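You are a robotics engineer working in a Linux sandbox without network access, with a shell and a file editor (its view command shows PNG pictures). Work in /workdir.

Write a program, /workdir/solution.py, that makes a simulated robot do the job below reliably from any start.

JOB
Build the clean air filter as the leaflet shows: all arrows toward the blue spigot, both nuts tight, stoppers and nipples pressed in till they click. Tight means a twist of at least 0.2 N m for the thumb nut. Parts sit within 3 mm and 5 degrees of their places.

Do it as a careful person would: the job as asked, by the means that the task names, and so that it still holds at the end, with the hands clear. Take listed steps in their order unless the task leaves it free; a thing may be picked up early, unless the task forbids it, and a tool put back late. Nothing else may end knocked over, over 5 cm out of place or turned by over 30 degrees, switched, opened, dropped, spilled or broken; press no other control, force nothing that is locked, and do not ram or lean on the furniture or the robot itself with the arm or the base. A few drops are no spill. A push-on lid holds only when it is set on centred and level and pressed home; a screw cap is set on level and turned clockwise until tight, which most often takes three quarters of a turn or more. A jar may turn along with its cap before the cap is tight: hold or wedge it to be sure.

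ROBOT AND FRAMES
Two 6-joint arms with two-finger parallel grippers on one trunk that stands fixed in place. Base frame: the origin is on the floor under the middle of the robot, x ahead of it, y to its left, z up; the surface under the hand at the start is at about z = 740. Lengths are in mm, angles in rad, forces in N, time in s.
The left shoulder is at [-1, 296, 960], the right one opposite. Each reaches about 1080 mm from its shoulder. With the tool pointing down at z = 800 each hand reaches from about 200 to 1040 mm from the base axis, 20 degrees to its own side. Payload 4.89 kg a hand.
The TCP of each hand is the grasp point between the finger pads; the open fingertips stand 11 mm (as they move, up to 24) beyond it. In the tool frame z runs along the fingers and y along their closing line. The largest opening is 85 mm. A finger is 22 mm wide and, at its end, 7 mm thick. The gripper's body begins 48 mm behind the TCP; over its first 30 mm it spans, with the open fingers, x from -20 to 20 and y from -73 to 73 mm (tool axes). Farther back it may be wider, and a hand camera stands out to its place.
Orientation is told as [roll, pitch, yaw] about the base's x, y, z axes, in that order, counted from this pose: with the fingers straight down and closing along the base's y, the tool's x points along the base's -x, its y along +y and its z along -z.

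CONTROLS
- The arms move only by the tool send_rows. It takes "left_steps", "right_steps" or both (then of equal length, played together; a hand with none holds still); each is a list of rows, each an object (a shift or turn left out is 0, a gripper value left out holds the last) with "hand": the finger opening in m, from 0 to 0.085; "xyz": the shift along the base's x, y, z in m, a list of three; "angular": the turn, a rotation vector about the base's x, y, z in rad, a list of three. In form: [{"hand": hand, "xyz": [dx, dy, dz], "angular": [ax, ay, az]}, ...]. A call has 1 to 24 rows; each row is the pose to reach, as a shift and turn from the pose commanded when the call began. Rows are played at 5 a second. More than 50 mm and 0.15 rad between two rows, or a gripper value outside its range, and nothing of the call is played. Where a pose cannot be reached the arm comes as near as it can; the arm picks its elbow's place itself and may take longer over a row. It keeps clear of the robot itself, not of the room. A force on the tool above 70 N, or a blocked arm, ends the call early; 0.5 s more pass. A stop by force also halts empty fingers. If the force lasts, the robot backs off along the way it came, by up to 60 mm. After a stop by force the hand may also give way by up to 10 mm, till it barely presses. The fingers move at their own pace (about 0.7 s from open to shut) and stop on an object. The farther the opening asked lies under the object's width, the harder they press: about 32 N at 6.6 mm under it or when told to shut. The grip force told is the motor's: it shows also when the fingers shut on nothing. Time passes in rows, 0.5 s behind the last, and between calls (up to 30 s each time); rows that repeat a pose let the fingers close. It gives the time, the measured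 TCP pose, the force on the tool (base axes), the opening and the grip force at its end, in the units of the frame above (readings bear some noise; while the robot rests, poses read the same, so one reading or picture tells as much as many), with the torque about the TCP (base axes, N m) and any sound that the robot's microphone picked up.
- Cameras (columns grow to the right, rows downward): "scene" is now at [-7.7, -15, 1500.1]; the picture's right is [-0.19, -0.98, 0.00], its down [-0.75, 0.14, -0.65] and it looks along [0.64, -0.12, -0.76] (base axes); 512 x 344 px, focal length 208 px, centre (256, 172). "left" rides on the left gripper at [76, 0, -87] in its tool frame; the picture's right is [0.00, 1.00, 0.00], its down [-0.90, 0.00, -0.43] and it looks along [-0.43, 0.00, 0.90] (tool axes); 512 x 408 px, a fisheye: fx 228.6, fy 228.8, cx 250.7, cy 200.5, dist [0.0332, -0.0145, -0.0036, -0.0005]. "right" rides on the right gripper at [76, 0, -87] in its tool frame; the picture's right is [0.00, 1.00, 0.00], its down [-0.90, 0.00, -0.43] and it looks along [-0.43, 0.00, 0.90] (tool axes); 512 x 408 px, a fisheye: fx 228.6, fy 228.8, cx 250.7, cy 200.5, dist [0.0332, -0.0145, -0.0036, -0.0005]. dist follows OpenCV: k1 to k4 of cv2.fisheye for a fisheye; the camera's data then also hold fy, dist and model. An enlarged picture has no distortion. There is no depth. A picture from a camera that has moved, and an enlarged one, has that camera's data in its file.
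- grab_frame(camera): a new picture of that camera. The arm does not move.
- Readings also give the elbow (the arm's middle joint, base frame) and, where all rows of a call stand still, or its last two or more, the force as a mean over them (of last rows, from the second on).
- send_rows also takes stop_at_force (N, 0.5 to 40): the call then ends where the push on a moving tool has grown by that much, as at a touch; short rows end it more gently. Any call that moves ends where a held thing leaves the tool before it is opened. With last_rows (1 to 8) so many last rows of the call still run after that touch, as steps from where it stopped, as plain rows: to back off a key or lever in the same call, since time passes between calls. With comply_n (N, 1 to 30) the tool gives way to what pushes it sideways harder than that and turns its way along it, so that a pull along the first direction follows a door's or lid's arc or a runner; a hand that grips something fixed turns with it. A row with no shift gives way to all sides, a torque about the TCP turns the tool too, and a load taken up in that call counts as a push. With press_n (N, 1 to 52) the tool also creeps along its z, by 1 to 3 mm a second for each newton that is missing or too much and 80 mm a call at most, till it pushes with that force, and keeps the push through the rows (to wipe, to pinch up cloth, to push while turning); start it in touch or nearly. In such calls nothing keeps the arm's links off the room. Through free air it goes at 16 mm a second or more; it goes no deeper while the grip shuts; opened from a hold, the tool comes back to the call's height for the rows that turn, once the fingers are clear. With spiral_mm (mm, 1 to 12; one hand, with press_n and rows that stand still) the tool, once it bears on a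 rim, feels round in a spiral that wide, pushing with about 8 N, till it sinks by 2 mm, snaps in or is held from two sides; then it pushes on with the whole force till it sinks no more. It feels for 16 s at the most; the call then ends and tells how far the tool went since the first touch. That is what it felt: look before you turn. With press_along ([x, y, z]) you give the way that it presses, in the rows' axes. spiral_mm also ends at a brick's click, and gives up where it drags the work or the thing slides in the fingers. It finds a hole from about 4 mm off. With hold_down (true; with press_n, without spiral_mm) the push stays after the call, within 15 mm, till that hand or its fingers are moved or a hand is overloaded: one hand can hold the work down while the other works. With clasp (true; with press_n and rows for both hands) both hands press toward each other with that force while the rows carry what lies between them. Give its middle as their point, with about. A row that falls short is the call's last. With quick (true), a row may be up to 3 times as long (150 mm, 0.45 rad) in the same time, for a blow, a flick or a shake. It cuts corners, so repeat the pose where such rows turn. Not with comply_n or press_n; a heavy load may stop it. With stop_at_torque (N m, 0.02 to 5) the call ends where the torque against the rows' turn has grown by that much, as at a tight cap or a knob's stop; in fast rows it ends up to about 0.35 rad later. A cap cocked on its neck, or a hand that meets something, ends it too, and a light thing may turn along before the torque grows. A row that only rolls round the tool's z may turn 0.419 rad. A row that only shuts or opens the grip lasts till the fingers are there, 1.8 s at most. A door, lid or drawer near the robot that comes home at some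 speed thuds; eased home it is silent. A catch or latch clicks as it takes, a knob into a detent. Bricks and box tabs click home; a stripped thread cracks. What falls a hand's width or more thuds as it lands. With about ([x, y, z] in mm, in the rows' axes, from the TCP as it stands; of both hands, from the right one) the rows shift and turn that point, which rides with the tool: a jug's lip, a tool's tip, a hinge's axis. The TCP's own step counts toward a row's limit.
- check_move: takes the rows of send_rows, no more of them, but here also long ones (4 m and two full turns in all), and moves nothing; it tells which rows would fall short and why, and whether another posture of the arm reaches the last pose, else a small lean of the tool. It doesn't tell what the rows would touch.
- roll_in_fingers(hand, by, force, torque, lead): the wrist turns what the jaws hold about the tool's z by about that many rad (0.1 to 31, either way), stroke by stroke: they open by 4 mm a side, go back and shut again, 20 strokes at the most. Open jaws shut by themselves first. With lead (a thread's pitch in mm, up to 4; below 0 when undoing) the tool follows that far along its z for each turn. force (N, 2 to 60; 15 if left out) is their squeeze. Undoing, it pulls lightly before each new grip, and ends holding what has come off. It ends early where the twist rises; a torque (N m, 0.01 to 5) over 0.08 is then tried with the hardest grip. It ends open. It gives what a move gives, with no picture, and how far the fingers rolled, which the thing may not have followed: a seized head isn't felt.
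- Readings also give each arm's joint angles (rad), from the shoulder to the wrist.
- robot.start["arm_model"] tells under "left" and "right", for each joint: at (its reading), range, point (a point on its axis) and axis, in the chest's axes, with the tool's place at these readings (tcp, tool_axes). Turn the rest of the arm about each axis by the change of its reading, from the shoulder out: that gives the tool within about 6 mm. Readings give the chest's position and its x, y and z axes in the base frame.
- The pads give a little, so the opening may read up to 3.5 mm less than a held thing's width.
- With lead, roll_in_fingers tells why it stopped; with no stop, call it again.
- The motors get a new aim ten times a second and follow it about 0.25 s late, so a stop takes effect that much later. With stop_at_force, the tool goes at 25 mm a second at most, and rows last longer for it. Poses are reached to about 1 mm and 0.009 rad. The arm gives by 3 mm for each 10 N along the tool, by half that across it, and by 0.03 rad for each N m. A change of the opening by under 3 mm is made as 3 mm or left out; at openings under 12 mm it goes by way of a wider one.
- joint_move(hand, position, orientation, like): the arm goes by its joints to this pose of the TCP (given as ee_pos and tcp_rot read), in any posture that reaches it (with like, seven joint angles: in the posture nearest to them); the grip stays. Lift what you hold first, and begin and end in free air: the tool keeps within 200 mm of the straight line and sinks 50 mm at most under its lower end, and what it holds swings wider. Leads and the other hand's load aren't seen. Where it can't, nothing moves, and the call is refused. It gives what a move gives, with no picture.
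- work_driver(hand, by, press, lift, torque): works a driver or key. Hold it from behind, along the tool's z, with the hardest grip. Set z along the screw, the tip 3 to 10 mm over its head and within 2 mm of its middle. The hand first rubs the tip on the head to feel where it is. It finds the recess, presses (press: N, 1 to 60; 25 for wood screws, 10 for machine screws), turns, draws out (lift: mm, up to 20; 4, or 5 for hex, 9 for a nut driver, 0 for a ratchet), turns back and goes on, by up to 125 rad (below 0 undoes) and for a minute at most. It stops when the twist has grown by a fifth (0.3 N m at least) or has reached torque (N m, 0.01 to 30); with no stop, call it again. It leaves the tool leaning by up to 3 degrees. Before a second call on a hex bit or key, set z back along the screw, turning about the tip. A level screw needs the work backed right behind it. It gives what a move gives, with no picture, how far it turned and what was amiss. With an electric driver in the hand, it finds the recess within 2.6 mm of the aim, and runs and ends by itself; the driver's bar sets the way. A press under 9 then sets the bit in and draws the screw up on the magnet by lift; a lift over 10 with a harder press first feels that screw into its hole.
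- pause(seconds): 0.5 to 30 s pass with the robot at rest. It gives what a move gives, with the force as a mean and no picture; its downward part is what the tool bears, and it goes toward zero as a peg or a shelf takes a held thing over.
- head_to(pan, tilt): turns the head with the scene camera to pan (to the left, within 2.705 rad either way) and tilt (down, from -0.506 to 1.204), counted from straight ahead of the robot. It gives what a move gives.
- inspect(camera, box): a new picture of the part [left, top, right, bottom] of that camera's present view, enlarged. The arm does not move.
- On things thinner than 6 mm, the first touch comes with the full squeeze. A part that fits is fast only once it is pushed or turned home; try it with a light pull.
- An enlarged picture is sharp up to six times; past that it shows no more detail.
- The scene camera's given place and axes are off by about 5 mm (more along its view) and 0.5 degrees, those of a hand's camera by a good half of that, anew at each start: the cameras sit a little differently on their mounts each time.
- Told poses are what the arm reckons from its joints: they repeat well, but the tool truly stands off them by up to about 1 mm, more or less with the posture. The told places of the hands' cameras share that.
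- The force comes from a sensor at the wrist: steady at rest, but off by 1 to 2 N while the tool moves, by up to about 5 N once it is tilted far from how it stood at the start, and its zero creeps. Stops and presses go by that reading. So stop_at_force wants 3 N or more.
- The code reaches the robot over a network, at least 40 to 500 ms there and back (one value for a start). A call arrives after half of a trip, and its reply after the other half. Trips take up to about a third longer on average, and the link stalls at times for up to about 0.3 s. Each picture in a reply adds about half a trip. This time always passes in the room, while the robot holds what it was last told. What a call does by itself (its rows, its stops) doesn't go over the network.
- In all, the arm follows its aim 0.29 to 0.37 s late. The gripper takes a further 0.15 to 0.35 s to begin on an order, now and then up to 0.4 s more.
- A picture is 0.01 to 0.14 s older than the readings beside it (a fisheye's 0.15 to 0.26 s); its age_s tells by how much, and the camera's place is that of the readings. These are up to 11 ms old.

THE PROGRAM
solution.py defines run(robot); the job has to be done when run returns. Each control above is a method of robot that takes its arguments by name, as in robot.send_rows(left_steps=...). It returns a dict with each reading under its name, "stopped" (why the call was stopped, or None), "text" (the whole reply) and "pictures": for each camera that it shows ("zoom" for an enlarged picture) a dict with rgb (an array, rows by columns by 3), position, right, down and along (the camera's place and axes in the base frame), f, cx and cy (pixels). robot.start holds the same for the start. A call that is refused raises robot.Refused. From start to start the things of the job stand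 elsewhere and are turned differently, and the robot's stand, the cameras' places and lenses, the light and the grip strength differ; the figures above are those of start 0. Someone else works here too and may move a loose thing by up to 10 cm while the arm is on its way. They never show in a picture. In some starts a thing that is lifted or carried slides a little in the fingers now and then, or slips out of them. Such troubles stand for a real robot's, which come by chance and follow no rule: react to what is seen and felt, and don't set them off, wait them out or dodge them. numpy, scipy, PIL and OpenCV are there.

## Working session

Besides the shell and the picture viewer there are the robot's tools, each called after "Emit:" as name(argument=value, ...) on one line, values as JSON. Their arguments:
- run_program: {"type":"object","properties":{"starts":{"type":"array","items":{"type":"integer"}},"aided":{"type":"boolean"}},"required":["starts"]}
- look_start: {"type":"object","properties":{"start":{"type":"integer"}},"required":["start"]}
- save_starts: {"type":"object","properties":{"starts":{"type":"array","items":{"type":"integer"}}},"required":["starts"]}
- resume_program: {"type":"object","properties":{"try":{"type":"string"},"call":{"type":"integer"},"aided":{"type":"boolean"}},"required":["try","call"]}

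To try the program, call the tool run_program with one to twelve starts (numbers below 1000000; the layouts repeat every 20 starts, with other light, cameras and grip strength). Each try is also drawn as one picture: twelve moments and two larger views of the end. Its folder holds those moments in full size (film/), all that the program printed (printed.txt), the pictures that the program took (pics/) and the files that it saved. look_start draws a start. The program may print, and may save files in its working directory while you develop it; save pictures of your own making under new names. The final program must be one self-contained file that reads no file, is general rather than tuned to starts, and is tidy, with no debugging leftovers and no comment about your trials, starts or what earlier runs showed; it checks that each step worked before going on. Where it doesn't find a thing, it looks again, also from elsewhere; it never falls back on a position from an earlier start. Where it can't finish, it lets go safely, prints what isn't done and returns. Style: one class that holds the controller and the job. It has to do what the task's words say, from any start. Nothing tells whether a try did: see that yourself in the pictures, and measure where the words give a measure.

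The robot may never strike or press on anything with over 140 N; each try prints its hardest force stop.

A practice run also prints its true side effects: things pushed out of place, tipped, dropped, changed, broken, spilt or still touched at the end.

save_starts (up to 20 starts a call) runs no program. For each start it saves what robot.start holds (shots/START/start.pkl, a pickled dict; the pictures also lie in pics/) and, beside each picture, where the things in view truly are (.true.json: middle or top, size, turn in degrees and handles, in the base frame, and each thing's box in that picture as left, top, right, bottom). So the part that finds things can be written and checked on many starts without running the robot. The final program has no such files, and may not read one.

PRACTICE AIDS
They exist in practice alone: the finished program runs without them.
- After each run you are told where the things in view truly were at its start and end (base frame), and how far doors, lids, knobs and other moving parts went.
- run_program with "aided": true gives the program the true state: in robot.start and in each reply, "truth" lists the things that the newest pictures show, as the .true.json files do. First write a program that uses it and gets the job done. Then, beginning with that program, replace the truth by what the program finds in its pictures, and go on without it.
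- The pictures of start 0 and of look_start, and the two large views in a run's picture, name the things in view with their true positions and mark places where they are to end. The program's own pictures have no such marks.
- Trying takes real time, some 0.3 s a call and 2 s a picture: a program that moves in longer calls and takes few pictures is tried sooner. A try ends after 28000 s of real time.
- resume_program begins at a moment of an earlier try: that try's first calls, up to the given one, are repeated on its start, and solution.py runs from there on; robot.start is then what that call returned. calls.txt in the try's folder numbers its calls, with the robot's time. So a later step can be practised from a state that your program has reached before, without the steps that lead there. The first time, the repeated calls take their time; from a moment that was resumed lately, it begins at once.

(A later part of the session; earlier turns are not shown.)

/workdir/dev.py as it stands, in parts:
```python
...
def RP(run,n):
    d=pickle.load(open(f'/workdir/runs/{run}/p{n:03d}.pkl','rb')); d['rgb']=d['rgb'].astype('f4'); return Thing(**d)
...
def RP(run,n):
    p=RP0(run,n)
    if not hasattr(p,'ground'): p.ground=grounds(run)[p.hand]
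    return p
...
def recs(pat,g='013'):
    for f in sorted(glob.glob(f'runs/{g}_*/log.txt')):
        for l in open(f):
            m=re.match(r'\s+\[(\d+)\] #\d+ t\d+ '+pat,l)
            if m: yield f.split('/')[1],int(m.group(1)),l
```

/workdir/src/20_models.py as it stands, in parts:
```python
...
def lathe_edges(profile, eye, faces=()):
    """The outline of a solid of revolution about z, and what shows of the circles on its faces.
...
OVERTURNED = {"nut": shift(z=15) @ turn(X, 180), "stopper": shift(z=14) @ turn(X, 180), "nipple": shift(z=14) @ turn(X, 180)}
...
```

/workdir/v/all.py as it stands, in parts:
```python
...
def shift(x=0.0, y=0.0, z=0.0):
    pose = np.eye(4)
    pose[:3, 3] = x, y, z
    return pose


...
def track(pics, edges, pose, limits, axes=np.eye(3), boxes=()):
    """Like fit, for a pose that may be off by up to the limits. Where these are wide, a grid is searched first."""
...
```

```bash
cd /workdir && cat src/45_grasps.py src/50_control.py
```

```text
# ---------------------------------------------------------------- grasps

TILTS = (0, 15, -15, 30, -30, 40, -40, 50, -50)
NUT_GRASP = Thing(pose=shift(z=28.5) @ TOOL_DOWN, width=26, opening=40)


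def holds_of(kind, pose, cramped):
    """Lines to close the jaws along, each with the width, a cost, a point to aim at and how far to go beyond it.

    In cramped places a part is also taken askew or off centre, which is good only for moving it out.
    """
    axes, middle = pose[:3, :3].T, apply(pose, MIDDLES[kind])
    holds = []
    if kind == "cover":
        holds.append((axes[0], 36, 0, apply(pose, 22 * Z), 18))
    elif kind == "cartridge":
        for across, half, cost in zip(axes, CARTRIDGE_HALF, (0, 3, 3)):
            up = unit(Z - across[2] * across)
            rise = (CARTRIDGE_HALF / np.abs(axes @ up + 1e-9)).min()
            holds.append((across, 2 * half, cost, middle + up * max(rise - 10, 0), 9))
    else:
        (bottom, _), *_, (top, _) = PROFILES[kind]
        width, depth = (26, 5.5) if kind == "nut" else (16, 7)
        rims = [(pose @ turn(Z, a))[:3, 1] for a in range(0, 180, 20)]
        holds += [(across, width, 0, middle, depth) for across in rims]
        holds.append((axes[2], top - bottom, 5, apply(pose, (top + bottom) / 2 * Z), depth))
    holds = [hold for hold in holds if abs(hold[0][2]) < 0.6]
    if not cramped or (kind in PROFILES and abs(axes[2, 2]) > 0.8):
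        return holds
    offsets, skews = ((-16, 0, 16), (0,)) if kind == "cartridge" else ((-5, 0, 5), range(-39, 40, 13))
    return [(turn(Z, skew)[:3, :3] @ across, width + abs(skew) / 8, cost + abs(skew) / 8 + bool(offset),
             aim + offset * unit(np.cross(Z, across)), depth)
            for (across, width, cost, aim, depth), offset, skew in product(holds, offsets, skews)
            if width == 16 or abs(skew) < 15]


def grasps_of(kind, pose, cramped=False):
    """Ways to grasp a part that rests at the pose: the tool's pose in the part's frame, and what each costs."""
    if kind == "cover":
        pose = np.eye(4)
    floor = apply(pose, part_points(kind))[:, 2].min() + (10 if kind == "cover" else 1)
    grasps = []
    for (across, width, cost, aim, depth), tilt in product(holds_of(kind, pose, cramped), TILTS):
        up = unit(Z - across[2] * across)
        ahead, aside = turn(across, tilt)[:3, :3] @ -up, turn(across, tilt - np.sign(tilt) * 90)[:3, :3] @ up
        sin, cos = abs(np.sin(np.radians(tilt))), np.cos(np.radians(tilt))
        height = (aim[2] - floor - abs(across[2]) * (width / 2 + 12)) / up[2]
        deepest = min(depth, (height - 2 * sin) / cos)
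        for deep in [deepest] + [deep for deep in (0.3, -2.2) if abs(tilt) >= 30 and deep < deepest]:
            tip = aim + deep * ahead + aside * max(0.0, 11 - (height - deep * cos) / max(sin, 1e-3)) * bool(tilt)
            shallow = np.interp(deep, [-2.2, 0.3, 5], [3, 1, 0])
            for flip, (gap, tight) in product((1, -1), ((14, 0), (7, 2))) if deep > -2.5 else ():
                tool = shift(*(tip - fingertip(width) * ahead))
                tool[:3, :3] = np.stack([np.cross(flip * across, ahead), flip * across, ahead], 1)
                grasps.append(Thing(pose=inv(pose) @ tool, width=width, opening=width + gap,
                                    cost=cost + abs(tilt) / 15 + shallow + tight))
    return grasps


def spins(kind, pose):
    """The poses that are as good as this one for an upright part."""
    return [pose @ turn(Z, a) for a in range(0, 360, 20)] if kind in PROFILES else [pose]


def hover_over(pose, opening):
    """The tool pose above a grasp from which the camera checks it."""
    return raised(shift(z=30) @ pose, TABLE_Z + 78, opening)


def lookout(kind, seat, grip, opening):
    """The tool pose above a seat from which the camera sees it past the held part, and not too flatly."""
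    tool, level = seat @ inv(grip), CRUISE_Z - 20 * (kind == "cartridge")
    tool = raised(shift(*-25 * tool[:2, 2]) @ tool, level, opening, apply(grip, part_points(kind)))
    return shift(z=max(0.0, seat[2, 3] + 100 - (tool @ CAMERA)[2, 3])) @ tool


def lean_cost(tool):
    lean = np.degrees(np.arccos(np.clip(-tool[2, 2], -1, 1)))
    return lean / 30 + (lean / 42) ** 4 if lean < 65 else np.inf


def visit_cost(hand, pose, opening, boxes):
    """How tight it is for the hand to come straight down to the pose; infinite if it cannot."""
    if clearances(hand, pose[None], opening, boxes)[0] < 0.5:
        return np.inf
    top = raised(shift(z=70) @ pose, CRUISE_Z, opening)
    column = np.array([*(shift(z=z) @ pose for z in (6, 18, 35, 60)), top])
    gap = clearances(hand, column, opening, boxes).min()
    leeway, rolls, _ = posture(hand, column)
    return np.inf if gap < 1.5 or leeway.min() < 0.035 else max(0.0, 7 - gap) + 0.3 * abs(rolls[0])


def release_cost(hand, kind, tool, width, boxes, seated):
    """Like visit_cost, for letting go of a part; a nut on its stud also needs the upright hand to turn."""
    if not seated:
        return visit_cost(hand, shift(z=0.7) @ tool, min(width + 14, 85), boxes)
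    if kind == "nut":
        if tool[2, 2] > -0.9997:
            return np.inf
        gaps = clearances(hand, np.array([tool @ turn(Z, a) for a in range(0, 360, 40)]), width + 12, boxes)
        if gaps[gaps > -99].min(initial=99) < 0.5:
            return np.inf
    poor_view = kind in PLUGS and tool[2, 0] < -0.3
    return visit_cost(hand, tool, width + 7, boxes) + 2 * poor_view


def possible_picks(kind, pose, scene, cramped=False):
    """The hands and grasps that might take a part from the pose; how tight they are is worked out when needed."""
    return [Thing(hand=hand, grasp=grasp, tool=pose @ grasp.pose, tightness=None,
                  cost=grasp.cost + lean_cost(pose @ grasp.pose) + 1.5 * (hand != scene.active))
            for grasp, hand in product(grasps_of(kind, pose, cramped), SIDE)]


def best_transfer(kind, picks, targets, scene, seated):
    """The best of the picks for bringing a part to one of the target poses, or None."""
    best = Thing(cost=np.inf)
    bounds = [pick.cost + lean_cost(targets[0] @ pick.grasp.pose) for pick in picks]
    for i, target in product(np.argsort(bounds), targets):
        pick, hand, grasp = picks[i], picks[i].hand, picks[i].grasp
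        if bounds[i] >= best.cost - 0.5:
            break
        if pick.tightness is None:
            pick.tightness = visit_cost(hand, pick.tool, grasp.opening, scene.boxes)
        if bounds[i] + pick.tightness < best.cost - 0.5:
            tool, grip = shift(z=4 * (seated and kind in PLUGS)) @ target @ grasp.pose, inv(grasp.pose)
            cost = bounds[i] + pick.tightness + release_cost(hand, kind, tool, grasp.width, scene.boxes, seated)
            if cost < best.cost:
                end = lookout(kind, target, grip, grasp.width) if seated else tool
                if crossing(hand, pick.tool, end, grasp.width, scene.room, apply(grip, part_points(kind))) is not None:
                    best = Thing(hand=hand, grasp=grasp, target=target, seated=seated, cost=cost)
    return best if best.cost < np.inf else None


def free_spots(table, boxes, near):
    """Places on the table with much room around them, the best first."""
    spots = apply(table, [(x, y, 0) for x, y in product(range(-290, 60, 20), range(-360, 380, 20))])
    standing = [box for box in boxes if inv(box[0])[2, 3] > TABLE_Z]
    gap = box_distances(spots + 10 * Z, standing).min(0)
    merit = np.minimum(gap, 110) - 0.03 * np.linalg.norm(spots - near, axis=1)
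    merit -= 0.05 * np.linalg.norm(spots[:, :2] - (540, -50), axis=1)
    chosen = []
    for i in np.argsort(-merit):
        if gap[i] > 42 and all(np.linalg.norm(spots[i] - spot) > 70 for spot in chosen):
            chosen.append(spots[i])
    return chosen[:6]


def best_relay(kind, picks, rests, scene, suits):
    """A transfer to a free place on the table, into one of the rests and a pose that suits; None if there is none."""
    for spot, rest in product(scene.spots, rests):
        targets = [shift(*spot) @ turn(Z, yaw) @ rest for yaw in range(0, 360, 45)]
        while targets and (plan := best_transfer(kind, picks, targets, scene, False)):
            if suits(plan.target):
                return plan
            targets = [target for target in targets if target is not plan.target]
    return None


def plan_for(kind, pose, seat, scene):
    """The next transfer that takes a part toward its seat: straight there, or first to a rest on the table."""
    def to_seat(start):
        return best_transfer(kind, possible_picks(kind, start, scene), spins(kind, seat), scene, True)

    def easy_to_seat(start):
        onward = to_seat(start)
        return onward and onward.cost < 12

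    def relay(start, rests, suits, cramped=False):
        return best_relay(kind, possible_picks(kind, start, scene, cramped), rests, scene, suits)

    def to_rest(start):
        return relay(start, [RESTS[kind]], lambda laid: True)

    def to_halfway(start):
        return to_rest(start) or relay(start, HALFWAY_RESTS[kind], to_rest)

    direct = to_seat(pose) if kind != "cartridge" or pose[2, 2] > 0.9 else None
    if kind == "cover" or (direct and direct.cost < 14):
        return direct
    for cramped in (False, True):
        plan = (relay(pose, [RESTS[kind]], easy_to_seat, cramped) or direct or relay(pose, [RESTS[kind]], to_seat, cramped)
                or relay(pose, HALFWAY_RESTS[kind], to_rest, cramped) or relay(pose, HEADSTANDS[kind], to_halfway, cramped))
        if plan:
            return plan
    return None


class FilterBuilder:
    """Drives the robot and builds the filter. A step that goes wrong raises RuntimeError."""

    def __init__(self, robot):
        self.robot = robot
        self.state = robot.start
        self.mount = {hand: np.eye(4) for hand in SIDE}
        self.ground = {hand: np.zeros(3) for hand in SIDE}
        self.active = "left"
        self.fixtures = {}
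        self.loose = []
        self.fitted = []
        self.held = None
        self.lost_at = None

    # ------------------------------------------------------------ what is where

    def things(self, without=None):
        return [thing for thing in (*self.fixtures.values(), *self.loose, *self.fitted) if thing is not without]

    def obstacles(self, without=None):
        return boxes_of(self.things(without))

    def room(self):
        """What a travelling arm keeps clear of: the walls, the leaflet and a layer over everything on the table."""
        table, leaflet = self.fixtures["table"], self.fixtures["leaflet"]
        return boxes_of([table, leaflet]) + placed_boxes(table.pose, [(-350, 350, -500, 500, 0, CRUISE_Z - TABLE_Z - 14)])

    def scene_for(self, part):
        """What the planning of a transfer needs to know."""
        boxes = self.obstacles(part)
        spots = free_spots(self.fixtures["table"].pose, boxes, part.pose[:3, 3])
        return Thing(boxes=boxes, room=self.room(), spots=spots, active=self.active)

    def seat_of(self, step):
        return self.fixtures["housing"].pose @ step.seat

    def filter_top(self):
        """The cover once it is on, and else the housing."""
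        return next((part for part in self.fitted if part.kind == "cover"), self.fixtures["housing"])

    def move_filter(self, pose_of_top):
        change = pose_of_top @ inv(self.filter_top().pose)
        for thing in (self.fixtures["housing"], *self.fitted):
            thing.pose = change @ thing.pose

    def wanted(self):
        return STEPS[len(self.fitted):]

    def named_parts(self):
        """Pairs the steps still to do with the parts that look most like theirs, or with None."""
        steps, parts = self.wanted(), self.loose + [self.held.part] if self.held else self.loose
        costs = np.array([[unlikeness(part.look, step) - 0.2 * part.score if part.kind == step.kind else 9.0
                           for part in parts] + [0.35] * len(steps) for step in steps])
        return [(steps[i], parts[j] if j < len(parts) else None) for i, j in zip(*linear_sum_assignment(costs))]

    def parts_for(self, step):
        return [part for named, part in self.named_parts() if named.name == step.name and part]

    def missing(self):
        return list({step.name: step for step, part in self.named_parts() if part is None}.values())

    def forget(self, part):
        self.loose = [other for other in self.loose if other is not part]

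    def lose(self, part, why):
        """Notes that a part is not where it was thought to be, and ends the attempt."""
        self.forget(part)
        self.lost_at = middle_of(part)
        raise RuntimeError(why)

    # ------------------------------------------------------------ moving

    def call(self, control, **arguments):
        """Uses one of the robot's controls and keeps its readings. Returns why it stopped, or None."""
        self.state = getattr(self.robot, control)(**arguments)
        return self.state["stopped"]

    def tool(self, hand):
        pose = shift(*self.state[f"{hand}_ee_pos"])
        pose[:3, :3] = Rotation.from_euler("xyz", self.state[f"{hand}_tcp_rot"]).as_matrix()
        return pose @ TOOL_DOWN

    def opening(self, hand):
        return self.state[f"{hand}_width"]

    def load(self, hand):
        """Points on the part that the hand holds, in the tool's frame."""
        return apply(self.held.grip, part_points(self.held.part.kind)) if self.held and self.held.hand == hand else None

    def play(self, hand, poses, opening=None, **options):
        """Sends the poses as rows. Returns why the robot stopped, or None."""
        grip = {} if opening is None else {"hand": opening / 1000}
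        base = self.tool(hand)
        for first in range(0, len(poses), 24):
            batch = poses[first:first + 24]
            rows = [{"xyz": ((pose - base)[:3, 3] / 1000).tolist(), "angular": rotvec_between(base, pose).tolist(), **grip}
                    for pose in batch]
            if self.call("send_rows", **{f"{hand}_steps": rows}, **options):
                break
            base = batch[-1]
        return self.state["stopped"]

    def glide(self, hand, goal, step=45.0, **options):
        return self.play(hand, [*sweep(hand, self.tool(hand), goal, step), goal], **options)

    def settle(self, hand, goal, opening=None):
        """Goes straight to a pose nearby and corrects what the arm leaves over."""
        for _ in range(3):
            if stopped := self.glide(hand, goal, opening=opening):
                raise RuntimeError(stopped)
            if distance(self.tool(hand), goal) < 0.6:
                return

    def align_over(self, hand, goal, opening=None):
        self.settle(hand, shift(z=self.tool(hand)[2, 3] - goal[2, 3]) @ goal, opening)

    def lower(self, hand, goal, force, beyond):
        """Goes straight down to a little beyond the goal, or until a touch. Returns the height left."""
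        height = distance(self.tool(hand), goal)
        heights = [*np.linspace(height, 4, int(height / 20) + 2)[1:-1], *np.arange(min(height, 4), -beyond, -2), -beyond]
        stopped = self.play(hand, [shift(z=z) @ goal for z in heights], stop_at_force=force)
        if stopped and "as was asked" not in stopped:
            raise RuntimeError(stopped)
        return self.tool(hand)[2, 3] - goal[2, 3]

    def rise(self, hand, height):
        self.glide(hand, shift(z=height) @ self.tool(hand), 25)

    def grip(self, hand, opening):
        self.call("send_rows", **{f"{hand}_steps": [{"hand": min(opening, 85) / 1000}]})
        return self.opening(hand)

    def move(self, hand, goal, opening=None):
        """Goes straight up, across the table and straight down to the goal."""
        for _ in range(3):
            start, load, widest = self.tool(hand), self.load(hand), max(opening or 0, self.opening(hand))
            across = crossing(hand, start, goal, widest, self.room(), load)
            if across is None:
                raise RuntimeError(f"the {hand} arm has no clear way")
            if load is not None and not self.missing():
                across = lowered(hand, across, widest, self.obstacles(), load, (start, goal))
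            stops = [start, across[0], *across, across[-1], goal, goal]
            if stopped := self.play(hand, [row for a, b in zip(stops, stops[1:]) for row in sweep(hand, a, b)], opening):
                raise RuntimeError(stopped)
            if distance(self.tool(hand), goal) < 3 and degrees_between(self.tool(hand), goal) < 2:
                return
        raise RuntimeError(f"the {hand} arm falls short")

    def travel(self, hand, goal, opening=None):
        """Moves one hand to the goal, with the other one out of its way."""
        if distance(self.tool(OTHER[hand]), PARK[OTHER[hand]]) > 20:
            self.move(OTHER[hand], PARK[OTHER[hand]])
        self.active = hand
        self.move(hand, goal, opening)

    # ------------------------------------------------------------ looking

    def snap(self, hand, point=None, radius=None):
        """A picture from the hand's camera: all that it sees, or enlarged around a point."""
        tool = self.tool(hand)
        if point is None:
            shot = self.robot.grab_frame(camera=hand)["pictures"][hand]
        else:
            lens = picture_of(self.robot.start["pictures"][hand])
            lens.pose = tool @ CAMERA @ self.mount[hand]
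            half = np.clip(lens.focal[0] * np.arctan(radius / np.linalg.norm(lens.pose[:3, 3] - point)), 30, 200)
            middle = np.clip(project(lens, point), half, np.array(lens.rgb.shape[1::-1]) - half)
            box = [round(value) for value in (*(middle - half), *(middle + half))]
            shot = self.robot.inspect(camera=hand, box=box)["pictures"]["zoom"]
        pic = picture_of(shot, self.mount[hand], tool, self.opening(hand))
        pic.ground = self.ground[hand]
        return pic

    def snap_part(self, hand, kind, pose, radius=45):
        return self.snap(hand) if kind == "cover" else self.snap(hand, apply(pose, MIDDLES[kind]), radius)

    def go_view(self, point, range_, hands=tuple(SIDE), yaws=range(-135, 181, 45), leans=(0, 15, 30)):
        """Brings a camera to where it looks at the point from that far. Returns its hand, or None."""
        boxes, options = self.obstacles() + self.room(), []
        leaflet = boxes_of([self.fixtures["leaflet"]])
        for hand in hands:
            views = list(product(yaws, leans))
            poses = np.array([raised(shift(*point) @ turn(Z, yaw) @ turn(Y, -lean) @ shift(76 - 0.09 * range_, 0, range_ - 87)
                                     @ TOOL_DOWN, CRUISE_Z + 5, 85) for yaw, lean in views])
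            rolls = posture(hand, np.array([self.tool(hand), *poses]))[1]
            for pose, (_, lean), roll, gap in zip(poses, views, rolls[1:], clearances(hand, poses, 85, boxes)):
                if gap > 15 and not hidden(np.asarray(point, float), (pose @ CAMERA)[:3, 3], leaflet):
                    cost = abs(lean - leans[0]) + 4 * abs(roll - rolls[0]) + 10 * (hand != self.active)
                    options.append((cost, hand, pose))
        for _, hand, pose in sorted(options, key=lambda option: option[0]):
            if crossing(hand, self.tool(hand), pose, 85, self.room()) is not None:
                self.travel(hand, pose, 85)
                return hand
        return None

    def views_around(self, point, range_, radius):
        """Enlarged pictures of a point: one from above, and then slanting ones from three sides."""
        sides = [(range(-135, 181, 45), (0, 15, 30))] + [((yaw, yaw - 30, yaw + 30), (30, 15)) for yaw in (-120, 0, 120)]
        return [self.snap(hand, point, radius) for yaws, leans in sides
                if (hand := self.go_view(point, range_, yaws=yaws, leans=leans))]

    def find_room(self):
        """Finds the table, the leaflet, the housing and the block from high above. Tells whether it did."""
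        pics = [self.snap(hand) for hand in SIDE]
        for ahead, pitch in ((440, 15), (540, 10), (400, 25)):
            for hand, y in (("left", 200), ("right", -290)):
                self.glide(hand, shift(ahead, y, 1200) @ turn(Y, -pitch) @ TOOL_DOWN, opening=85)
            pics += [self.snap(hand) for hand in SIDE]
            if found := find_fixtures(pics):
                self.fixtures = {kind: Thing(kind=kind, pose=pose) for kind, pose in found.items()}
                return True
        return False

    def calibrate(self, hand):
        """Measures how the hand's camera sits and sees, from views of the housing and the block. Tells whether it could."""
        marks = [self.fixtures["housing"], self.fixtures["block"]]
        point = (marks[0].pose[:3, 3] + marks[1].pose[:3, 3]) / 2 + 50 * SIDE[hand] * Y
        views = [((-135, -90), 15, 250), ((0,), 30, 270), ((0,), 0, 190), ((90,), 15, 230), ((135, 160), 0, 270)]
        pics = [self.snap(hand) for yaws, lean, range_ in views
                if self.go_view(point, range_, [hand], np.multiply(yaws, SIDE[hand]), [lean])]
        error, poses, score = fit_mount(pics, [EDGES[mark.kind] for mark in marks], [mark.pose for mark in marks])
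        self.note("calibrate", hand, score, error, np.eye(4))
        if score > 0.55:
            self.mount[hand] = self.mount[hand] @ error
            marks[0].pose, marks[1].pose = poses
            standing = boxes_of([*marks, self.fixtures["leaflet"]])
            self.ground[hand] = np.nanmedian([table_colour(pic, self.fixtures["table"].pose, standing) for pic in pics], 0)
        return score > 0.55

    def get_bearings(self):
        for _ in range(3):
            if self.find_room() and all(self.calibrate(hand) for hand in SIDE):
                return
            if self.fixtures:
                self.travel("left", PARK["left"])
        raise RuntimeError("the table, the leaflet or the housing was not found")
```

```bash
cd /workdir && cat src/60_job.py src/90_run.py
```

```text
    def relocate(self, kind, point, heights):
        """Looks around a point for the housing or the cover, lying level. Returns its pose, or None."""
        hand = self.go_view(np.array([*point[:2], TABLE_Z]), 330)
        if hand is None:
            return None
        pics = [self.snap(hand)]
        pose, score = max((locate(pics, EDGES[kind], point, 330, z, 1.5, np.arange(0, 360, 1.5)) for z in heights),
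                          key=lambda f: f[1])
        self.note("relocate", kind, score, pose, pose)
        return red_to_blue(pics, kind, pose) if score > 0.45 else None

    def search_points(self, near):
        """Places on the table to look at, the nearest first, and then again from between them."""
        table = self.fixtures["table"].pose
        for xs, ys in (((-230, 0), (-360, -120, 120, 360)), ((200,), (-360, 360)), ((-280, -115, 90), range(-420, 421, 210))):
            points = list(apply(table, [(x, y, 0) for x, y in product(xs, ys)]))
            while points:
                near = points.pop(np.argmin([np.linalg.norm(point - near) for point in points]))
                yield near

    def on_table(self, point):
        return (np.abs(apply(inv(self.fixtures["table"].pose), point)[:2]) < (352, 502)).all()

    def observe(self, point):
        """Looks down on a part of the table: notes the small parts that rest there as usual, and those that have gone."""
        if hand := self.go_view(point, 380):
            pic = self.snap(hand, point, 180)
            for part in self.loose:
                if part.kind != "cover" and has_gone(pic, part, self.obstacles(part)):
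                    self.forget(part)
            large = [thing for thing in self.things() if thing.kind in LARGE]
            seen = [part for part in find_parts(pic, point, 220, boxes_of(large)) if self.on_table(middle_of(part))]
            self.loose = distinct(self.loose + seen)

    def examine(self, part):
        """The part as close views from all sides show it, or None if they do not bear it out."""
        pics = self.views_around(middle_of(part), 190, 35 if part.kind in PROFILES else 60)
        found = identify(pics, part, self.things(part)) if pics else None
        self.note("examine", part.kind, found.score if found else 0, found.pose if found else part.pose, part.pose)
        return found if found and found.score > 0.68 else None

    def look_for_fallen(self, point):
        """Looks around a point from several sides for the missing parts, in any attitude."""
        pics = self.views_around(point + 30 * Z, 300, 130)
        for step in self.missing() if len(pics) > 1 else ():
            for guess in find_fallen(pics, step, point, self.things()) if step.kind != "cover" else ():
                self.note("fallen", guess.kind, guess.score, guess.pose, np.eye(4))
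                if self.missing() and self.on_table(middle_of(guess)) and not overlaps(guess, self.loose + self.fitted):
                    self.loose += filter(None, [self.examine(guess)])

    def look_for_cover(self, near):
        front = apply(self.fixtures["table"].pose, [(-240, y, 0) for y in (0, -200, 200)])
        for point in (near, *front, *self.search_points(near)):
            pose = self.relocate("cover", point, [TABLE_Z + 8])
            if pose is not None:
                self.loose.append(Thing(kind="cover", pose=pose, look=np.zeros(4), score=1.0))
                return

    def survey(self, step):
        """Looks for the parts that are not accounted for: first where one was lost, and then all over the table."""
        lost_at, self.lost_at = self.lost_at, None
        near = np.array([*(apply(self.fixtures["table"].pose, (-240, 0, 0)) if lost_at is None else lost_at)[:2], TABLE_Z])
        if any(missed.kind == "cover" for missed in self.missing()):
            self.look_for_cover(near)
        searches = [] if lost_at is None else [(self.observe, near), (self.look_for_fallen, near)]
        for search, point in searches + [(self.observe, point) for point in self.search_points(near)]:
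            if self.missing():
                search(point)
        for point in sorted(self.search_points(near), key=lambda point: np.linalg.norm(point - near)):
            if not self.parts_for(step):
                self.look_for_fallen(point)

    def confirm(self, hand, part):
        """Takes a close look at a loose part, and corrects its pose and its look."""
        kind, boxes = part.kind, self.obstacles(part)
        pic = self.snap_part(hand, kind, part.pose)
        guesses = [part.pose, part.pose @ OVERTURNED[kind]] if kind in PROFILES else [part.pose]
        pose, score = max((track([pic], EDGES[kind], guess, (9, 9, 0, 0, 0, 12), boxes=boxes) for guess in guesses),
                          key=lambda f: f[1])
        pose = right_way_round([pic], pose, boxes) if kind == "cartridge" else pose
        look, fill = (part.look, 1.0) if kind == "cover" else look_of(pic, kind, pose)
        self.note("confirm", f"{kind} fill {fill:.2f} {look}", score, pose, part.pose)
        if score < 0.45 or fill < 0.35:
            self.lose(part, "it is no longer where it was")
        part.pose, part.look, part.score = pose, look, max(part.score, score)

    def measure_seat(self, hand, step):
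        """Corrects the filter's pose from a picture of the housing, or of the cover on it. Tells whether it is there."""
        mark = self.filter_top()
        pic = self.snap(hand, self.seat_of(step)[:3, 3], 90) if mark.kind == "cover" else self.snap(hand)
        opaque = [part for part in self.fitted if part.kind in PROFILES]
        if self.held and step.kind != "cover":
            opaque.append(Thing(kind=step.kind, pose=self.tool(hand) @ self.held.grip))
        pose, score = track([pic], EDGES[mark.kind], mark.pose, (6, 6, 0, 0, 0, 1), boxes=boxes_of(opaque))
        self.note("seat", mark.kind, score, pose, mark.pose)
        if score > 0.45:
            self.move_filter(pose)
        return score > 0.45

    def measure_grip(self):
        """Corrects the pose of the held part in the hand. Tells whether it is seen there."""
        hand, kind = self.held.hand, self.held.part.kind
        tool = self.tool(hand)
        pose, sight = tool @ self.held.grip, (tool @ turn(Y, -35))[:3, :3]
        pic = self.snap_part(hand, kind, pose, 45 if kind == "cartridge" else 28)
        limits = (6, 4.5, 1.5, 1, 12, 1) if kind in PLUGS else (10, 1.5, 12, 2, 16, 2)
        found, score = track([pic], EDGES[kind], pose, limits, sight)
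        self.note("grip", kind, score, inv(tool) @ found, self.held.grip)
        if score > 0.5:
            self.held.grip = inv(tool) @ found
        return score > 0.5

    def seen_on_seat(self, hand, step, heights=(0,)):
        """The pose of the step's part if the hand's camera shows it at one of these heights over its seat, or None."""
        kind, seat = step.kind, self.seat_of(step) @ shift(z=0.7 * (step.kind in PLUGS))
        pic = self.snap_part(hand, kind, seat)
        boxes = boxes_of([self.fixtures["housing"]]) if kind == "cartridge" else ()
        pose, score = max((fit([pic], EDGES[kind], shift(z=z) @ seat, (1.5, 1.5, 0.3, 0, 0, 0.5), boxes=boxes) for z in heights),
                          key=lambda f: f[1])
        look, fill = (step.look, 1.0) if kind == "cover" else look_of(pic, kind, pose)
        self.note("seated", f"{kind} fill {fill:.2f} unl {unlikeness(look, step):.2f}", score, pose, seat)
        centred, alike = np.linalg.norm((pose - seat)[:2, 3]) < 3.5, unlikeness(look, step) < 0.5
        return pose if score > 0.54 and centred and alike and (fill > 0.2 or kind == "nipple") else None

    def check_seated(self, hand, step):
        if self.seen_on_seat(hand, step) is None:
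            self.lost_at = self.seat_of(step)[:3, 3]
            raise RuntimeError("it is not seen in its place")

    # ------------------------------------------------------------ handling

    def plan(self, part, step):
        plan = plan_for(part.kind, part.pose, self.seat_of(step), self.scene_for(part))
        if plan is None:
            self.lose(part, "no way to take it was found")
        return plan

    def approach(self, part, step):
        """Brings a hand over a loose part, as it really lies. Returns the plan for taking it."""
        for _ in range(4):
            plan, planned = self.plan(part, step), part.pose
            self.travel(plan.hand, hover_over(part.pose @ plan.grasp.pose, plan.grasp.opening), max(plan.grasp.opening, 50))
            self.confirm(plan.hand, part)
            if all(part is not other for other in self.parts_for(step)):
                raise RuntimeError("another part was taken for it")
            if distance(planned, part.pose) < 4 and degrees_between(planned, part.pose) < 12:
                return plan
        return self.lose(part, "it does not lie still")

    def take(self, part, hand, grasp):
        """Closes the hand that hovers over a part on it."""
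        goal = part.pose @ grasp.pose
        self.align_over(hand, goal, grasp.opening)
        if self.lower(hand, goal, 6, beyond=0) > 2.5:
            self.lose(part, "the fingers met something on their way down")
        width = self.grip(hand, 0)
        self.note("grasp", part.kind, width, self.tool(hand), goal)
        if abs(width - grasp.width) > 5:
            self.grip(hand, grasp.opening)
            self.lose(part, "the fingers did not close on it")
        self.forget(part)
        self.held = Thing(hand=hand, part=part, grip=inv(self.tool(hand)) @ part.pose, width=width)

    def lift(self):
        """Lifts the part just grasped, unless something holds it back."""
        hand, part = self.held.hand, self.held.part
        top = shift(z=30) @ self.tool(hand)
        if all(self.glide(hand, top, 10, stop_at_force=12 if part.kind == "cover" else 6) for _ in range(3)):
            self.let_go(14)
            self.lose(part, "it is stuck")
        self.check_hold()

    def still_holds(self):
        """Whether the fingers still have their part; if not, notes where it was lost."""
        if self.held and self.opening(self.held.hand) < self.held.width - 6:
            self.held, self.lost_at = None, self.tool(self.held.hand)[:3, 3]
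        return self.held is not None

    def check_hold(self):
        if not self.still_holds():
            raise RuntimeError("it slipped out of the fingers")

    def let_go(self, gap):
        hand, self.held = self.held.hand, None
        self.grip(hand, self.opening(hand) + gap)

    def set_down(self, target):
        """Puts the held part on the table."""
        held, hand = self.held, self.held.hand
        self.travel(hand, shift(z=35) @ target @ inv(held.grip))
        self.check_hold()
        self.measure_grip()
        goal = target @ inv(held.grip)
        self.align_over(hand, goal)
        self.lower(hand, goal, 4, beyond=4)
        self.let_go(14)
        self.rise(hand, 60)
        held.part.pose = target
        self.loose.append(held.part)

    def put_aside(self):
        """Puts the held part on a free place, so that it can be taken anew."""
        held, kind, tool = self.held, self.held.part.kind, self.tool(self.held.hand)
        pick = Thing(hand=held.hand, grasp=Thing(pose=inv(held.grip), width=held.width), tool=tool, cost=0, tightness=0)
        rests = [RESTS[kind], *HALFWAY_RESTS[kind], *HEADSTANDS[kind]] if kind in RESTS else []
        plan = best_relay(kind, [pick], rests, self.scene_for(held.part), lambda laid: True)
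        self.set_down(plan.target if plan else held.part.pose)

    def free_hand(self):
        """Gets rid of what the hand holds: on a free place if there is a way to one, and else on what lies below."""
        hand = self.active
        for _ in range(3):
            self.rise(hand, 30)
            if not self.still_holds():
                return
            with suppress(RuntimeError, self.robot.Refused):
                self.put_aside()
        if self.still_holds():
            self.lower(hand, moved_to(self.tool(hand), [*self.tool(hand)[:2, 3], TABLE_Z]), 4, beyond=0)
            self.let_go(14)
            self.lost_at = self.tool(hand)[:3, 3]
            self.rise(hand, 60)

    def insert(self, step, target):
        """Brings the held part down onto its seat; where it does not go in, it is measured anew and tried a little aside."""
        held, hand, housing = self.held, self.held.hand, self.fixtures["housing"]
        seat = inv(housing.pose) @ target
        for x, y in ((0, 0), (0, 0), (1, 0), (-1, 0), (0, 1), (0, -1)):
            self.travel(hand, lookout(step.kind, housing.pose @ seat, held.grip, held.width))
            self.check_hold()
            if not self.measure_seat(hand, step):
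                raise RuntimeError("the housing is not where it was")
            if not self.measure_grip():
                raise RuntimeError("it is not seen between the fingers")
            goal = housing.pose @ shift(x, y, STANDOFF[step.kind]) @ seat @ inv(held.grip)
            if step.kind == "nut" and degrees_between(goal, upright(goal)) < 4:
                goal = upright(goal)
            if release_cost(hand, step.kind, shift(z=3.5) @ goal, held.width - 2, self.obstacles(), True) == np.inf:
                raise RuntimeError("it has slid too far in the fingers")
            self.glide(hand, shift(z=self.tool(hand)[2, 3] - goal[2, 3]) @ goal)
            self.settle(hand, shift(z=ENTRY[step.kind] + 7) @ goal)
            left = self.lower(hand, goal, 7, beyond=4)
            self.note("insert", step.kind, left, self.tool(hand), goal)
            if step.kind in PLUGS and left > 2:
                self.play(hand, [self.tool(hand)] * 3, press_n=9, spiral_mm=4, press_along=[0, 0, -1])
                left = self.tool(hand)[2, 3] - goal[2, 3]
                self.note("insert", "spiral", left, self.tool(hand), goal)
            self.check_hold()
            if left < (2 if step.kind in PLUGS else 2.5):
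                return
        raise RuntimeError("it would not go in")

    def tighten(self, step):
        """Screws down the nut that the hand holds on its stud; one that binds at once is taken off again."""
        held, hand = self.held, self.held.hand
        home = (self.seat_of(step) @ inv(held.grip))[2, 3]
        self.play(hand, [self.tool(hand)] * 3, press_n=8)
        self.held, self.lost_at = None, self.seat_of(step)[:3, 3]
        for _ in range(6):
            self.call("roll_in_fingers", hand=hand, by=31, lead=1.25, torque=0.33)
            height, tight = self.tool(hand)[2, 3] - home, "rose to the torque" in self.state["text"]
            self.note("roll", "nut", height, self.tool(hand), self.tool(hand))
            if tight and height < 5:
                return
            if tight:
                self.call("roll_in_fingers", hand=hand, by=-31, lead=-1.25)
                self.held = held if abs(self.opening(hand) - held.width) < 3 else None
                break
            if height < -1:
                self.rise(hand, -height)
        raise RuntimeError("it did not get tight")

    def best_visit(self, pose, opening):
        """The hand and the turn about the upright with which it is best to come down to a tool pose."""
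        boxes = self.obstacles()
        return min(product(SIDE, (pose @ turn(Z, a) for a in range(0, 360, 30))),
                   key=lambda visit: visit_cost(*visit, opening, boxes) + 3 * (visit[0] != self.active))

    def regain(self, step, pose):
        """Takes hold of a nut that is on its stud already."""
        hand, goal = self.best_visit(pose @ NUT_GRASP.pose, NUT_GRASP.opening)
        self.travel(hand, shift(z=40) @ goal, NUT_GRASP.opening)
        self.take(Thing(kind="nut", pose=goal @ inv(NUT_GRASP.pose), look=step.look, score=1.0), hand, NUT_GRASP)

    def press_home(self, step):
        """Presses a plug that stands in its hole with the closed fingertips, till it clicks."""
        hand, goal = self.best_visit(self.seat_of(step) @ shift(z=PROFILES[step.kind][-1][0] + fingertip(0)) @ TOOL_DOWN, 0)
        self.travel(hand, shift(z=40) @ goal, 0)
        self.check_seated(hand, step)
        for force in (28, 38):
            self.settle(hand, shift(z=8) @ goal)
            stopped = self.play(hand, [shift(z=z) @ goal for z in np.arange(6, -16, -1.5)], stop_at_force=force)
            clicked, height = "snap" in self.state["text"], self.tool(hand)[2, 3] - goal[2, 3]
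            self.note("press", step.kind, clicked, self.tool(hand), goal)
            self.rise(hand, 20)
            if clicked:
                return
        if not stopped or abs(height) > 1:
            raise RuntimeError("it did not click")

    def place(self, step, failures):
        """Fetches the step's part. Tells whether it is on its seat now, or has only been moved to a better place."""
        if self.lost_at is not None or not self.parts_for(step):
            self.survey(step)
        parts = sorted(self.parts_for(step), key=lambda part: distance(part.pose, self.seat_of(step)))
        if not parts:
            raise LookupError(f"the {step.name} was not found")
        part = parts[failures // 2 % len(parts)]
        if part.score < 0.6 and (found := self.examine(part)):
            vars(part).update(vars(found))
        plan = self.approach(part, step)
        self.take(part, plan.hand, plan.grasp)
        self.lift()
        if plan.seated:
            self.insert(step, plan.target)
        else:
            self.set_down(plan.target)
        return plan.seated

    def fasten(self, step):
        """Tightens, presses or just lets go of the part on its seat, and checks the result."""
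        hand = self.active
        if self.held:
            if step.kind == "nut":
                self.tighten(step)
            else:
                self.let_go(7)
            self.rise(hand, 45)
        if step.kind in PLUGS:
            self.press_home(step)
        else:
            self.check_seated(hand, step)

    def recover(self, step, hopeful):
        """After a failed attempt, frees the hand and looks at the filter. Tells whether the part can be fastened."""
        self.free_hand()
        hand = self.go_view(self.seat_of(step)[:3, 3], 200)
        if not (hand and self.measure_seat(hand, step)):
            top = self.filter_top()
            if (pose := self.relocate(top.kind, top.pose[:3, 3], [top.pose[2, 3]])) is not None:
                self.move_filter(pose)
        elif hopeful and any(missed.name == step.name for missed in self.missing()):
            pose = self.seen_on_seat(hand, step, (0, 3, 6, 9) if step.kind == "nut" else (0,))
            if pose is not None and step.kind == "nut":
                self.regain(step, pose)
            return pose is not None
        return False

    def do_step(self, step):
        """Works on a step till it is done, looking anew after each attempt that went wrong."""
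        failures, troubled = 0, False
        for _ in range(14):
            try:
                if (troubled and self.recover(step, failures % 5 > 0)) or self.place(step, failures):
                    self.fasten(step)
                    self.fitted.append(Thing(kind=step.kind, pose=self.seat_of(step)))
                    self.lost_at = None
                    return
                troubled = False
            except (RuntimeError, self.robot.Refused) as trouble:
                print(f"{step.name}: {trouble}")
                self.note_trouble(step, trouble)
                failures, troubled = failures + 1, True
        raise RuntimeError(f"gave up on the {step.name}")

    def withdraw(self):
        """Puts down what is still held and takes both hands away."""
        for hand in (self.active, OTHER[self.active]):
            try:
                if self.held:
                    self.free_hand()
                self.move(hand, PARK[hand], 85)
            except (RuntimeError, self.robot.Refused) as trouble:
                print(trouble)
                self.rise(hand, 60)

    def build(self):
        try:
            self.get_bearings()
            for step in STEPS:
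                self.do_step(step)
        except (RuntimeError, LookupError, self.robot.Refused) as trouble:
            print(trouble)
        if self.fixtures:
            self.withdraw()
        print("Not done: " + ", ".join(step.name for step in self.wanted()) if self.wanted() else "The filter is built.")


def run(robot):
    FilterBuilder(robot).build()
```

```bash
cd /workdir && cat dbg.py main.py dev.py t18.py
```

```text
import pickle as _pk, time as _time, traceback as _tb
np.set_printoptions(precision=2,suppress=True,linewidth=170)
def heading(v): return np.degrees(np.arctan2(v[1],v[0]))
def desc(T): return 'None' if T is None else f'({T[0,3]:.1f},{T[1,3]:.1f},{T[2,3]:.1f}) yaw {heading(T[:3,0]):.1f} up {np.round(T[:3,2],3)}'
_STD=('time_s','left_','right_','chest','head pan','truth')
class _Rob:
    def __init__(s,r,log): s._r=r; s._log=log; s.start=r.start; s.Refused=r.Refused; s.n=0; s.truth=None
    def __getattr__(s,k):
        f=getattr(s._r,k)
        def g(**a):
            r=f(**a); s.n+=1
            if r.get('pictures') and 'truth' in r: s.truth=r['truth']
            return r
        return g
class Dbg(FilterBuilder):
    n=0
    def __init__(s,robot):
        s.log=open('log.txt','w',buffering=1); super().__init__(_Rob(robot,None))
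    def p(s,*a): print(*a,file=s.log)
    def call(s,control,**a):
        r=super().call(control,**a)
        ex=[l[:300] for l in s.state['text'].split('\n') if l and not l.startswith(_STD) and 'joints allow' not in l and 'hardest' not in l and 'as was asked' not in l]
        if ex: s.p(f'   #{s.robot.n} t{s.state["time_s"]} {control}',ex)
        return r
    def snap(s,hand,point=None,radius=None):
        p=super().snap(hand,point,radius); s.n+=1
        d=dict(vars(p),rgb=p.rgb.astype('u1'),fields={},hand=hand,point=point,radius=radius,tool=s.tool(hand),t=s.state['time_s'],
               fixtures={k:v.pose for k,v in s.fixtures.items()},held=s.held and (s.held.part.kind,s.held.grip),opening=s.opening(hand),
               loose=[dict(vars(t)) for t in s.loose],fitted=[dict(vars(t)) for t in s.fitted],truth=s.robot.truth,call=s.robot.n,mount=dict(s.mount))
        _pk.dump(d,open(f'p{s.n:03d}.pkl','wb')); p.n=s.n
        return p
    def get_bearings(s):
        super().get_bearings()
        for k,v in s.fixtures.items(): s.p(k,desc(v.pose))
    def note(s,what,kind,val,T,T0):
        if T is None: T=T0=np.eye(4)
        d=(T-T0)[:3,3]; r=np.degrees(rotvec_between(T0,T))
        s.p(f'  [{s.n}] #{s.robot.n} t{s.state["time_s"]:.0f} {what} {kind} {val:.2f} d {d} r {r}', f"F {s.state[s.active+'_wrist_force']} z {T[2,3]:.1f}" if what in('insert','press','roll') else desc(T) if what in('examine','fallen','relocate') else '')
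    def plan(s,part,step):
        t=_time.process_time(); p=super().plan(part,step); g=part.pose@p.grasp.pose; h=p.target@p.grasp.pose
        s.p(f'PLAN {step.name} at {part.pose[:3,3]} up {part.pose[:3,2]} {p.hand} w{p.grasp.width} o{p.grasp.opening} tilt {np.degrees(np.arccos(min(1,-g[2,2]))):.0f}>{np.degrees(np.arccos(min(1,-h[2,2]))):.0f} cam {"high" if h[2,0]>0.01 else "low"} cost {p.cost:.1f}', 'direct' if p.seated else f'relay {p.target[:3,3]}', f'{_time.process_time()-t:.1f}s #{s.robot.n}')
        return p
    def survey(s,step):
        s.p(f'SURVEY BEGIN [{s.n}] lost_at',s.lost_at,[m.name for m in s.missing()])
        super().survey(step); nm={id(p):st.name for st,p in s.named_parts()}
        s.p('SURVEY t',s.state['time_s'],f'[{s.n}]','; '.join(f"{nm.get(id(p),'?'+p.kind)[:7]} {p.pose[0,3]:.0f},{p.pose[1,3]:.0f} {p.score:.2f}" for p in s.loose),'MISSING',[m.name for m in s.missing()])
    def look_for_fallen(s,point):
        s.p(f'LOOKFALLEN [{s.n+1}] {point}',[m.name for m in s.missing()]); super().look_for_fallen(point)
    def note_trouble(s,step,trouble):
        s.snap(s.active)
        s.p(f'TROUBLE [{s.n}] #{s.robot.n} t{s.state["time_s"]} {step.name}: {trouble}; tool {desc(s.tool(s.active))} w {s.opening(s.active)}')
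    drop={}
    def play(s,hand,poses,opening=None,**o):
        k=s.held and s.held.hand==hand and s.held.part.kind
        if k and not o and len(poses)>8 and not getattr(s.held,'rolled',0):
            s.held.rolled=1; p,n=s.drop.get(k,(0,0))
            if n and s.rng.random()<p:
                s.drop[k]=(p,n-1); i=int(s.rng.integers(0,min(len(poses)-5,19))); base=s.tool(hand); w=s.opening(hand)
                rows=[{"xyz":((q-base)[:3,3]/1000).tolist(),"angular":rotvec_between(base,q).tolist(),"hand":0 if j<i else min(w+14,85)/1000} for j,q in enumerate(poses[:i+4])]
                s.call('send_rows',**{hand+'_steps':rows}); s.grip(hand,0); s.p(f'INJECT {k} row {i}/{len(poses)} tool {desc(s.tool(hand))}')
                return 'the held thing left the tool (injected)'
        return super().play(hand,poses,opening,**o)
DROP={}
def run(robot):
    b=Dbg(robot); b.drop=dict(DROP); b.rng=np.random.default_rng(int(robot.start['pictures']['left']['rgb'][200:210,250].sum()))
    try: b.build()
    except Exception: b.p(_tb.format_exc()); print(_tb.format_exc()[-400:])
    b.p('END t',b.state['time_s'],'fitted',len(b.fitted),'cpu',_time.process_time())
import glob,pickle,json,time
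import numpy as np, cv2
from PIL import Image
_src=''.join(open(f).read() for f in sorted(glob.glob('/workdir/src/[1-8]*.py'))); open('/workdir/v/all.py','w').write(_src); exec(compile(_src,'/workdir/v/all.py','exec'))
np.set_printoptions(precision=2,suppress=True,linewidth=160)
def mk(p): return picture_of(p)
def LP(f): return mk(pickle.load(open(f,'rb')))
def LJ(f):
    p={k:(np.array(v) if isinstance(v,list) else v) for k,v in json.load(open(f+'.json')).items()}; p['rgb']=np.array(Image.open(f+'.png').convert('RGB')); return mk(p)
def toolpose(r,h):
    T=shift(*r[h+'_ee_pos']); T[:3,:3]=Rotation.from_euler('xyz',r[h+'_tcp_rot']).as_matrix(); return T@TOOL_DOWN
def startpics(s):
    st=pickle.load(open(f'/workdir/shots/{s}/start.pkl','rb'))
    return [picture_of(st['pictures'][h],tool=toolpose(st,h)) for h in ('left','right')],st
def truth(s):
    T={}
    for cn in ['scene','left','right']:
        for t in json.load(open(f'/workdir/shots/{s%20}/pics/000_{cn}.true.json'))['things']: T[(t['name'],tuple(t['centre']))]=t
    return list(T.values())
def overlay(pic,items,k=2,gamma=.7):
    im=(255*(cv2.resize(pic.rgb.astype('f4'),None,fx=k,fy=k,interpolation=cv2.INTER_CUBIC).clip(0,255)/255)**gamma).astype('u1')
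    for it in items:
        e,T=it[:2]; e=EDGES[e] if isinstance(e,str) else e
        if T is None: continue
        rows=visible_edges(pic,e,T)
        if not len(rows): continue
        uv=(draw_edges(pic,rows,T)[0]+.5)*k-.5
        for q in uv: cv2.circle(im,(int(round(q[0])),int(round(q[1]))),0 if k<2 else 1,(0,255,0),-1)
        if len(it)>2: cv2.putText(im,it[2],(int(uv[:,0].min()),int(uv[:,1].min())-3),0,.45,(255,255,0))
    return im
def sheet(ims,n,out='/workdir/v/a.png'):
    h=max(i.shape[0] for i in ims); w=max(i.shape[1] for i in ims)
    M=np.zeros((h*((len(ims)+n-1)//n),w*n,3),'u1')
    for k,i in enumerate(ims): M[(k//n)*h:(k//n)*h+i.shape[0],(k%n)*w:(k%n)*w+i.shape[1]]=i
    Image.fromarray(M).save(out)
def desc(T): return 'None' if T is None else f'({T[0,3]:.2f},{T[1,3]:.2f},{T[2,3]:.2f}) yaw {heading(T[:3,0]):.2f} up {np.round(T[:3,2],3)}'
def RP(run,n):
    d=pickle.load(open(f'/workdir/runs/{run}/p{n:03d}.pkl','rb')); d['rgb']=d['rgb'].astype('f4'); return Thing(**d)
def RPS(run): return [RP(run,int(f[-7:-4])) for f in sorted(glob.glob(f'/workdir/runs/{run}/p???.pkl'))]
def heading(v): return np.degrees(np.arctan2(v[1],v[0]))
_G={}
def grounds(run):
    if run not in _G:
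        g={}
        for n in range(3,16):
            p=RP0(run,n)
            if p.radius is None and p.fixtures: g.setdefault(p.hand,[]).append(table_colour(p,p.fixtures['table'],boxes_of(Thing(kind=k,pose=v) for k,v in p.fixtures.items() if k!='table')))
        _G[run]={h:np.nanmedian(v,0) for h,v in g.items()}
    return _G[run]
RP0=RP
def RP(run,n):
    p=RP0(run,n)
    if not hasattr(p,'ground'): p.ground=grounds(run)[p.hand]
    return p
def scene(p): return [Thing(kind=k,pose=v) for k,v in p.fixtures.items()]+[Thing(**t) for t in p.loose+p.fitted]
def records(run):
    for l in open(f'/workdir/runs/{run}/log.txt'):
        if l.startswith('DROP'):
            w=l.split('[')[0].split(); a,b=int(w[-2]),int(w[-1]); name=' '.join(w[1:-2])
            yield name,[RP(run,n) for n in range(b,a-1,-1)]
def mkscene(things,part,act='right'):
    boxes=boxes_of(things); tab=[t for t in things if t.kind=='table'][0].pose
    room=boxes_of(t for t in things if t.kind in('table','leaflet'))+placed_boxes(tab,[(-350,350,-500,500,0,108)])
    return Thing(boxes=boxes,room=room,active=act,spots=free_spots(tab,boxes,part[:3,3]))
import re
def recs(pat,g='013'):
    for f in sorted(glob.glob(f'runs/{g}_*/log.txt')):
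        for l in open(f):
            m=re.match(r'\s+\[(\d+)\] #\d+ t\d+ '+pat,l)
            if m: yield f.split('/')[1],int(m.group(1)),l
from dev import *
data=[]
for run,n,pos in [('014_start310',69,(532,-445)),('014_start310',74,(532,-445)),('014_start313',90,(365,-83)),('014_start313',91,(364,-82))]:
    p=RP(run,n); T,sc=track([p],EDGES['nut'],shift(*pos,740)@OVERTURNED['nut'],(9,9,0,0,0,12)); U,s2=track([p],EDGES['nut'],shift(*pos,740),(9,9,0,0,0,12)); print(sc,s2); data.append((p,T))
sheet([overlay(p,[('nut',T)],1)[100:-100,100:-100].repeat(2,0).repeat(2,1) for p,T in data[::2]],2)
def score(v):
    rb,rc,hc,r,ch,c0=v; prof=[(0,rc-c0),(c0,rc),(hc-.01,rc),(hc,r-ch),(hc+ch,r),(14.3,r),(15,12.6)]
    return np.mean([fit([p],lambda e:lathe_edges(prof,e,[(0,rb),(0,rc-c0),(hc,r-ch)]),pose,(2,2,0,0,0,2),1.0)[1] for p,pose in data])
v=np.array([4.27,8,5,13.1,.3,.3]); best=score(v); print(best)
for it in range(2):
    for i in range(6):
        for d in (.15,-.15,.5,-.5):
            while True:
                w=v.copy(); w[i]+=d; s=score(w) if w.min()>0 else 0
                if s>best+.002: v,best=w,s
                else: break
    print(v,best)
```

```bash
cd /workdir && cat > t19.py <<'E'
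from dev import *
import dev
data=[]
for run,n,pos in [('014_start310',69,(532,-445)),('014_start310',74,(532,-445)),('014_start313',90,(365,-83)),('014_start313',91,(364,-82))]:
    p=RP(run,n); data.append((p,shift(*pos,740),'over'))
k=0
for run,n,l in recs('confirm nut','014'):
    k+=1
    if k%3: continue
    p=RP(run,n)
    pt=p.point
    data.append((p,shift(pt[0],pt[1],740),'up '+run+' '+str(n)))
A=[(0, 8), (4.99, 8), (5, 13.1), (14.3, 13.1), (15, 12.6)]
B=[(0, 8.1), (4.99, 8.1), (5, 12.45),(5.8,13.2), (14.3, 13.2), (15, 12.6)]
models={'old':lambda e:lathe_edges(A,e,[(15,4.27)] if e[2]>7 else [(0,4.27),(0,8)]),
'b':lambda e:lathe_edges(B,e,[(15,4.27)] if e[2]>7 else [(0,4.15),(0,8),(5,12.45)]),
'c':lambda e:lathe_edges(B,e,[(15,4.27)] if e[2]>7 else [(0,4.15),(0,7.8)]),
'd':lambda e:lathe_edges(B,e,[(15,4.27)] if e[2]>7 else [(0,4.15),(0,4.9),(0,7.8),(5,12.45)]),
}
for p,T,name in data:
    print(name,*(f"{k}: {track([p],m,T,(9,9,0,0,0,12))[1]:.2f}/{track([p],m,T@OVERTURNED['nut'],(9,9,0,0,0,12))[1]:.2f}" for k,m in models.items()))
E
python t19.py
```

```text
over old: 0.58/0.61 b: 0.53/0.65 c: 0.53/0.66 d: 0.53/0.62
over old: 0.58/0.61 b: 0.53/0.66 c: 0.53/0.66 d: 0.53/0.63
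over old: 0.56/0.67 b: 0.50/0.69 c: 0.50/0.67 d: 0.50/0.65
over old: 0.50/0.50 b: 0.47/0.70 c: 0.47/0.64 d: 0.47/0.69
up 014_start301 77 old: 0.75/0.39 b: 0.80/0.37 c: 0.80/0.38 d: 0.80/0.35
up 014_start306 63 old: 0.74/0.44 b: 0.77/0.43 c: 0.77/0.45 d: 0.77/0.42
up 014_start307 66 old: 0.76/0.43 b: 0.77/0.37 c: 0.77/0.40 d: 0.77/0.36
up 014_start310 60 old: 0.75/0.42 b: 0.78/0.34 c: 0.78/0.36 d: 0.78/0.32
up 014_start310 74 old: 0.56/0.61 b: 0.53/0.66 c: 0.53/0.66 d: 0.53/0.63
up 014_start310 88 old: 0.58/0.61 b: 0.53/0.66 c: 0.53/0.66 d: 0.53/0.63
up 014_start310 103 old: 0.59/0.59 b: 0.54/0.66 c: 0.54/0.65 d: 0.54/0.63
up 014_start310 117 old: 0.58/0.62 b: 0.54/0.67 c: 0.54/0.66 d: 0.54/0.63
up 014_start311 59 old: 0.72/0.38 b: 0.75/0.38 c: 0.75/0.37 d: 0.75/0.33
up 014_start313 66 old: 0.74/0.40 b: 0.78/0.33 c: 0.78/0.36 d: 0.78/0.35
up 014_start313 88 old: 0.37/0.35 b: 0.43/0.35 c: 0.43/0.33 d: 0.43/0.38
up 014_start313 93 old: 0.23/0.31 b: 0.28/0.30 c: 0.28/0.32 d: 0.28/0.32
up 014_start314 61 old: 0.75/0.44 b: 0.79/0.38 c: 0.79/0.39 d: 0.79/0.34
up 014_start317 64 old: 0.74/0.40 b: 0.76/0.31 c: 0.76/0.35 d: 0.76/0.30
up 014_start319 143 old: 0.67/0.42 b: 0.70/0.39 c: 0.70/0.39 d: 0.70/0.37
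```

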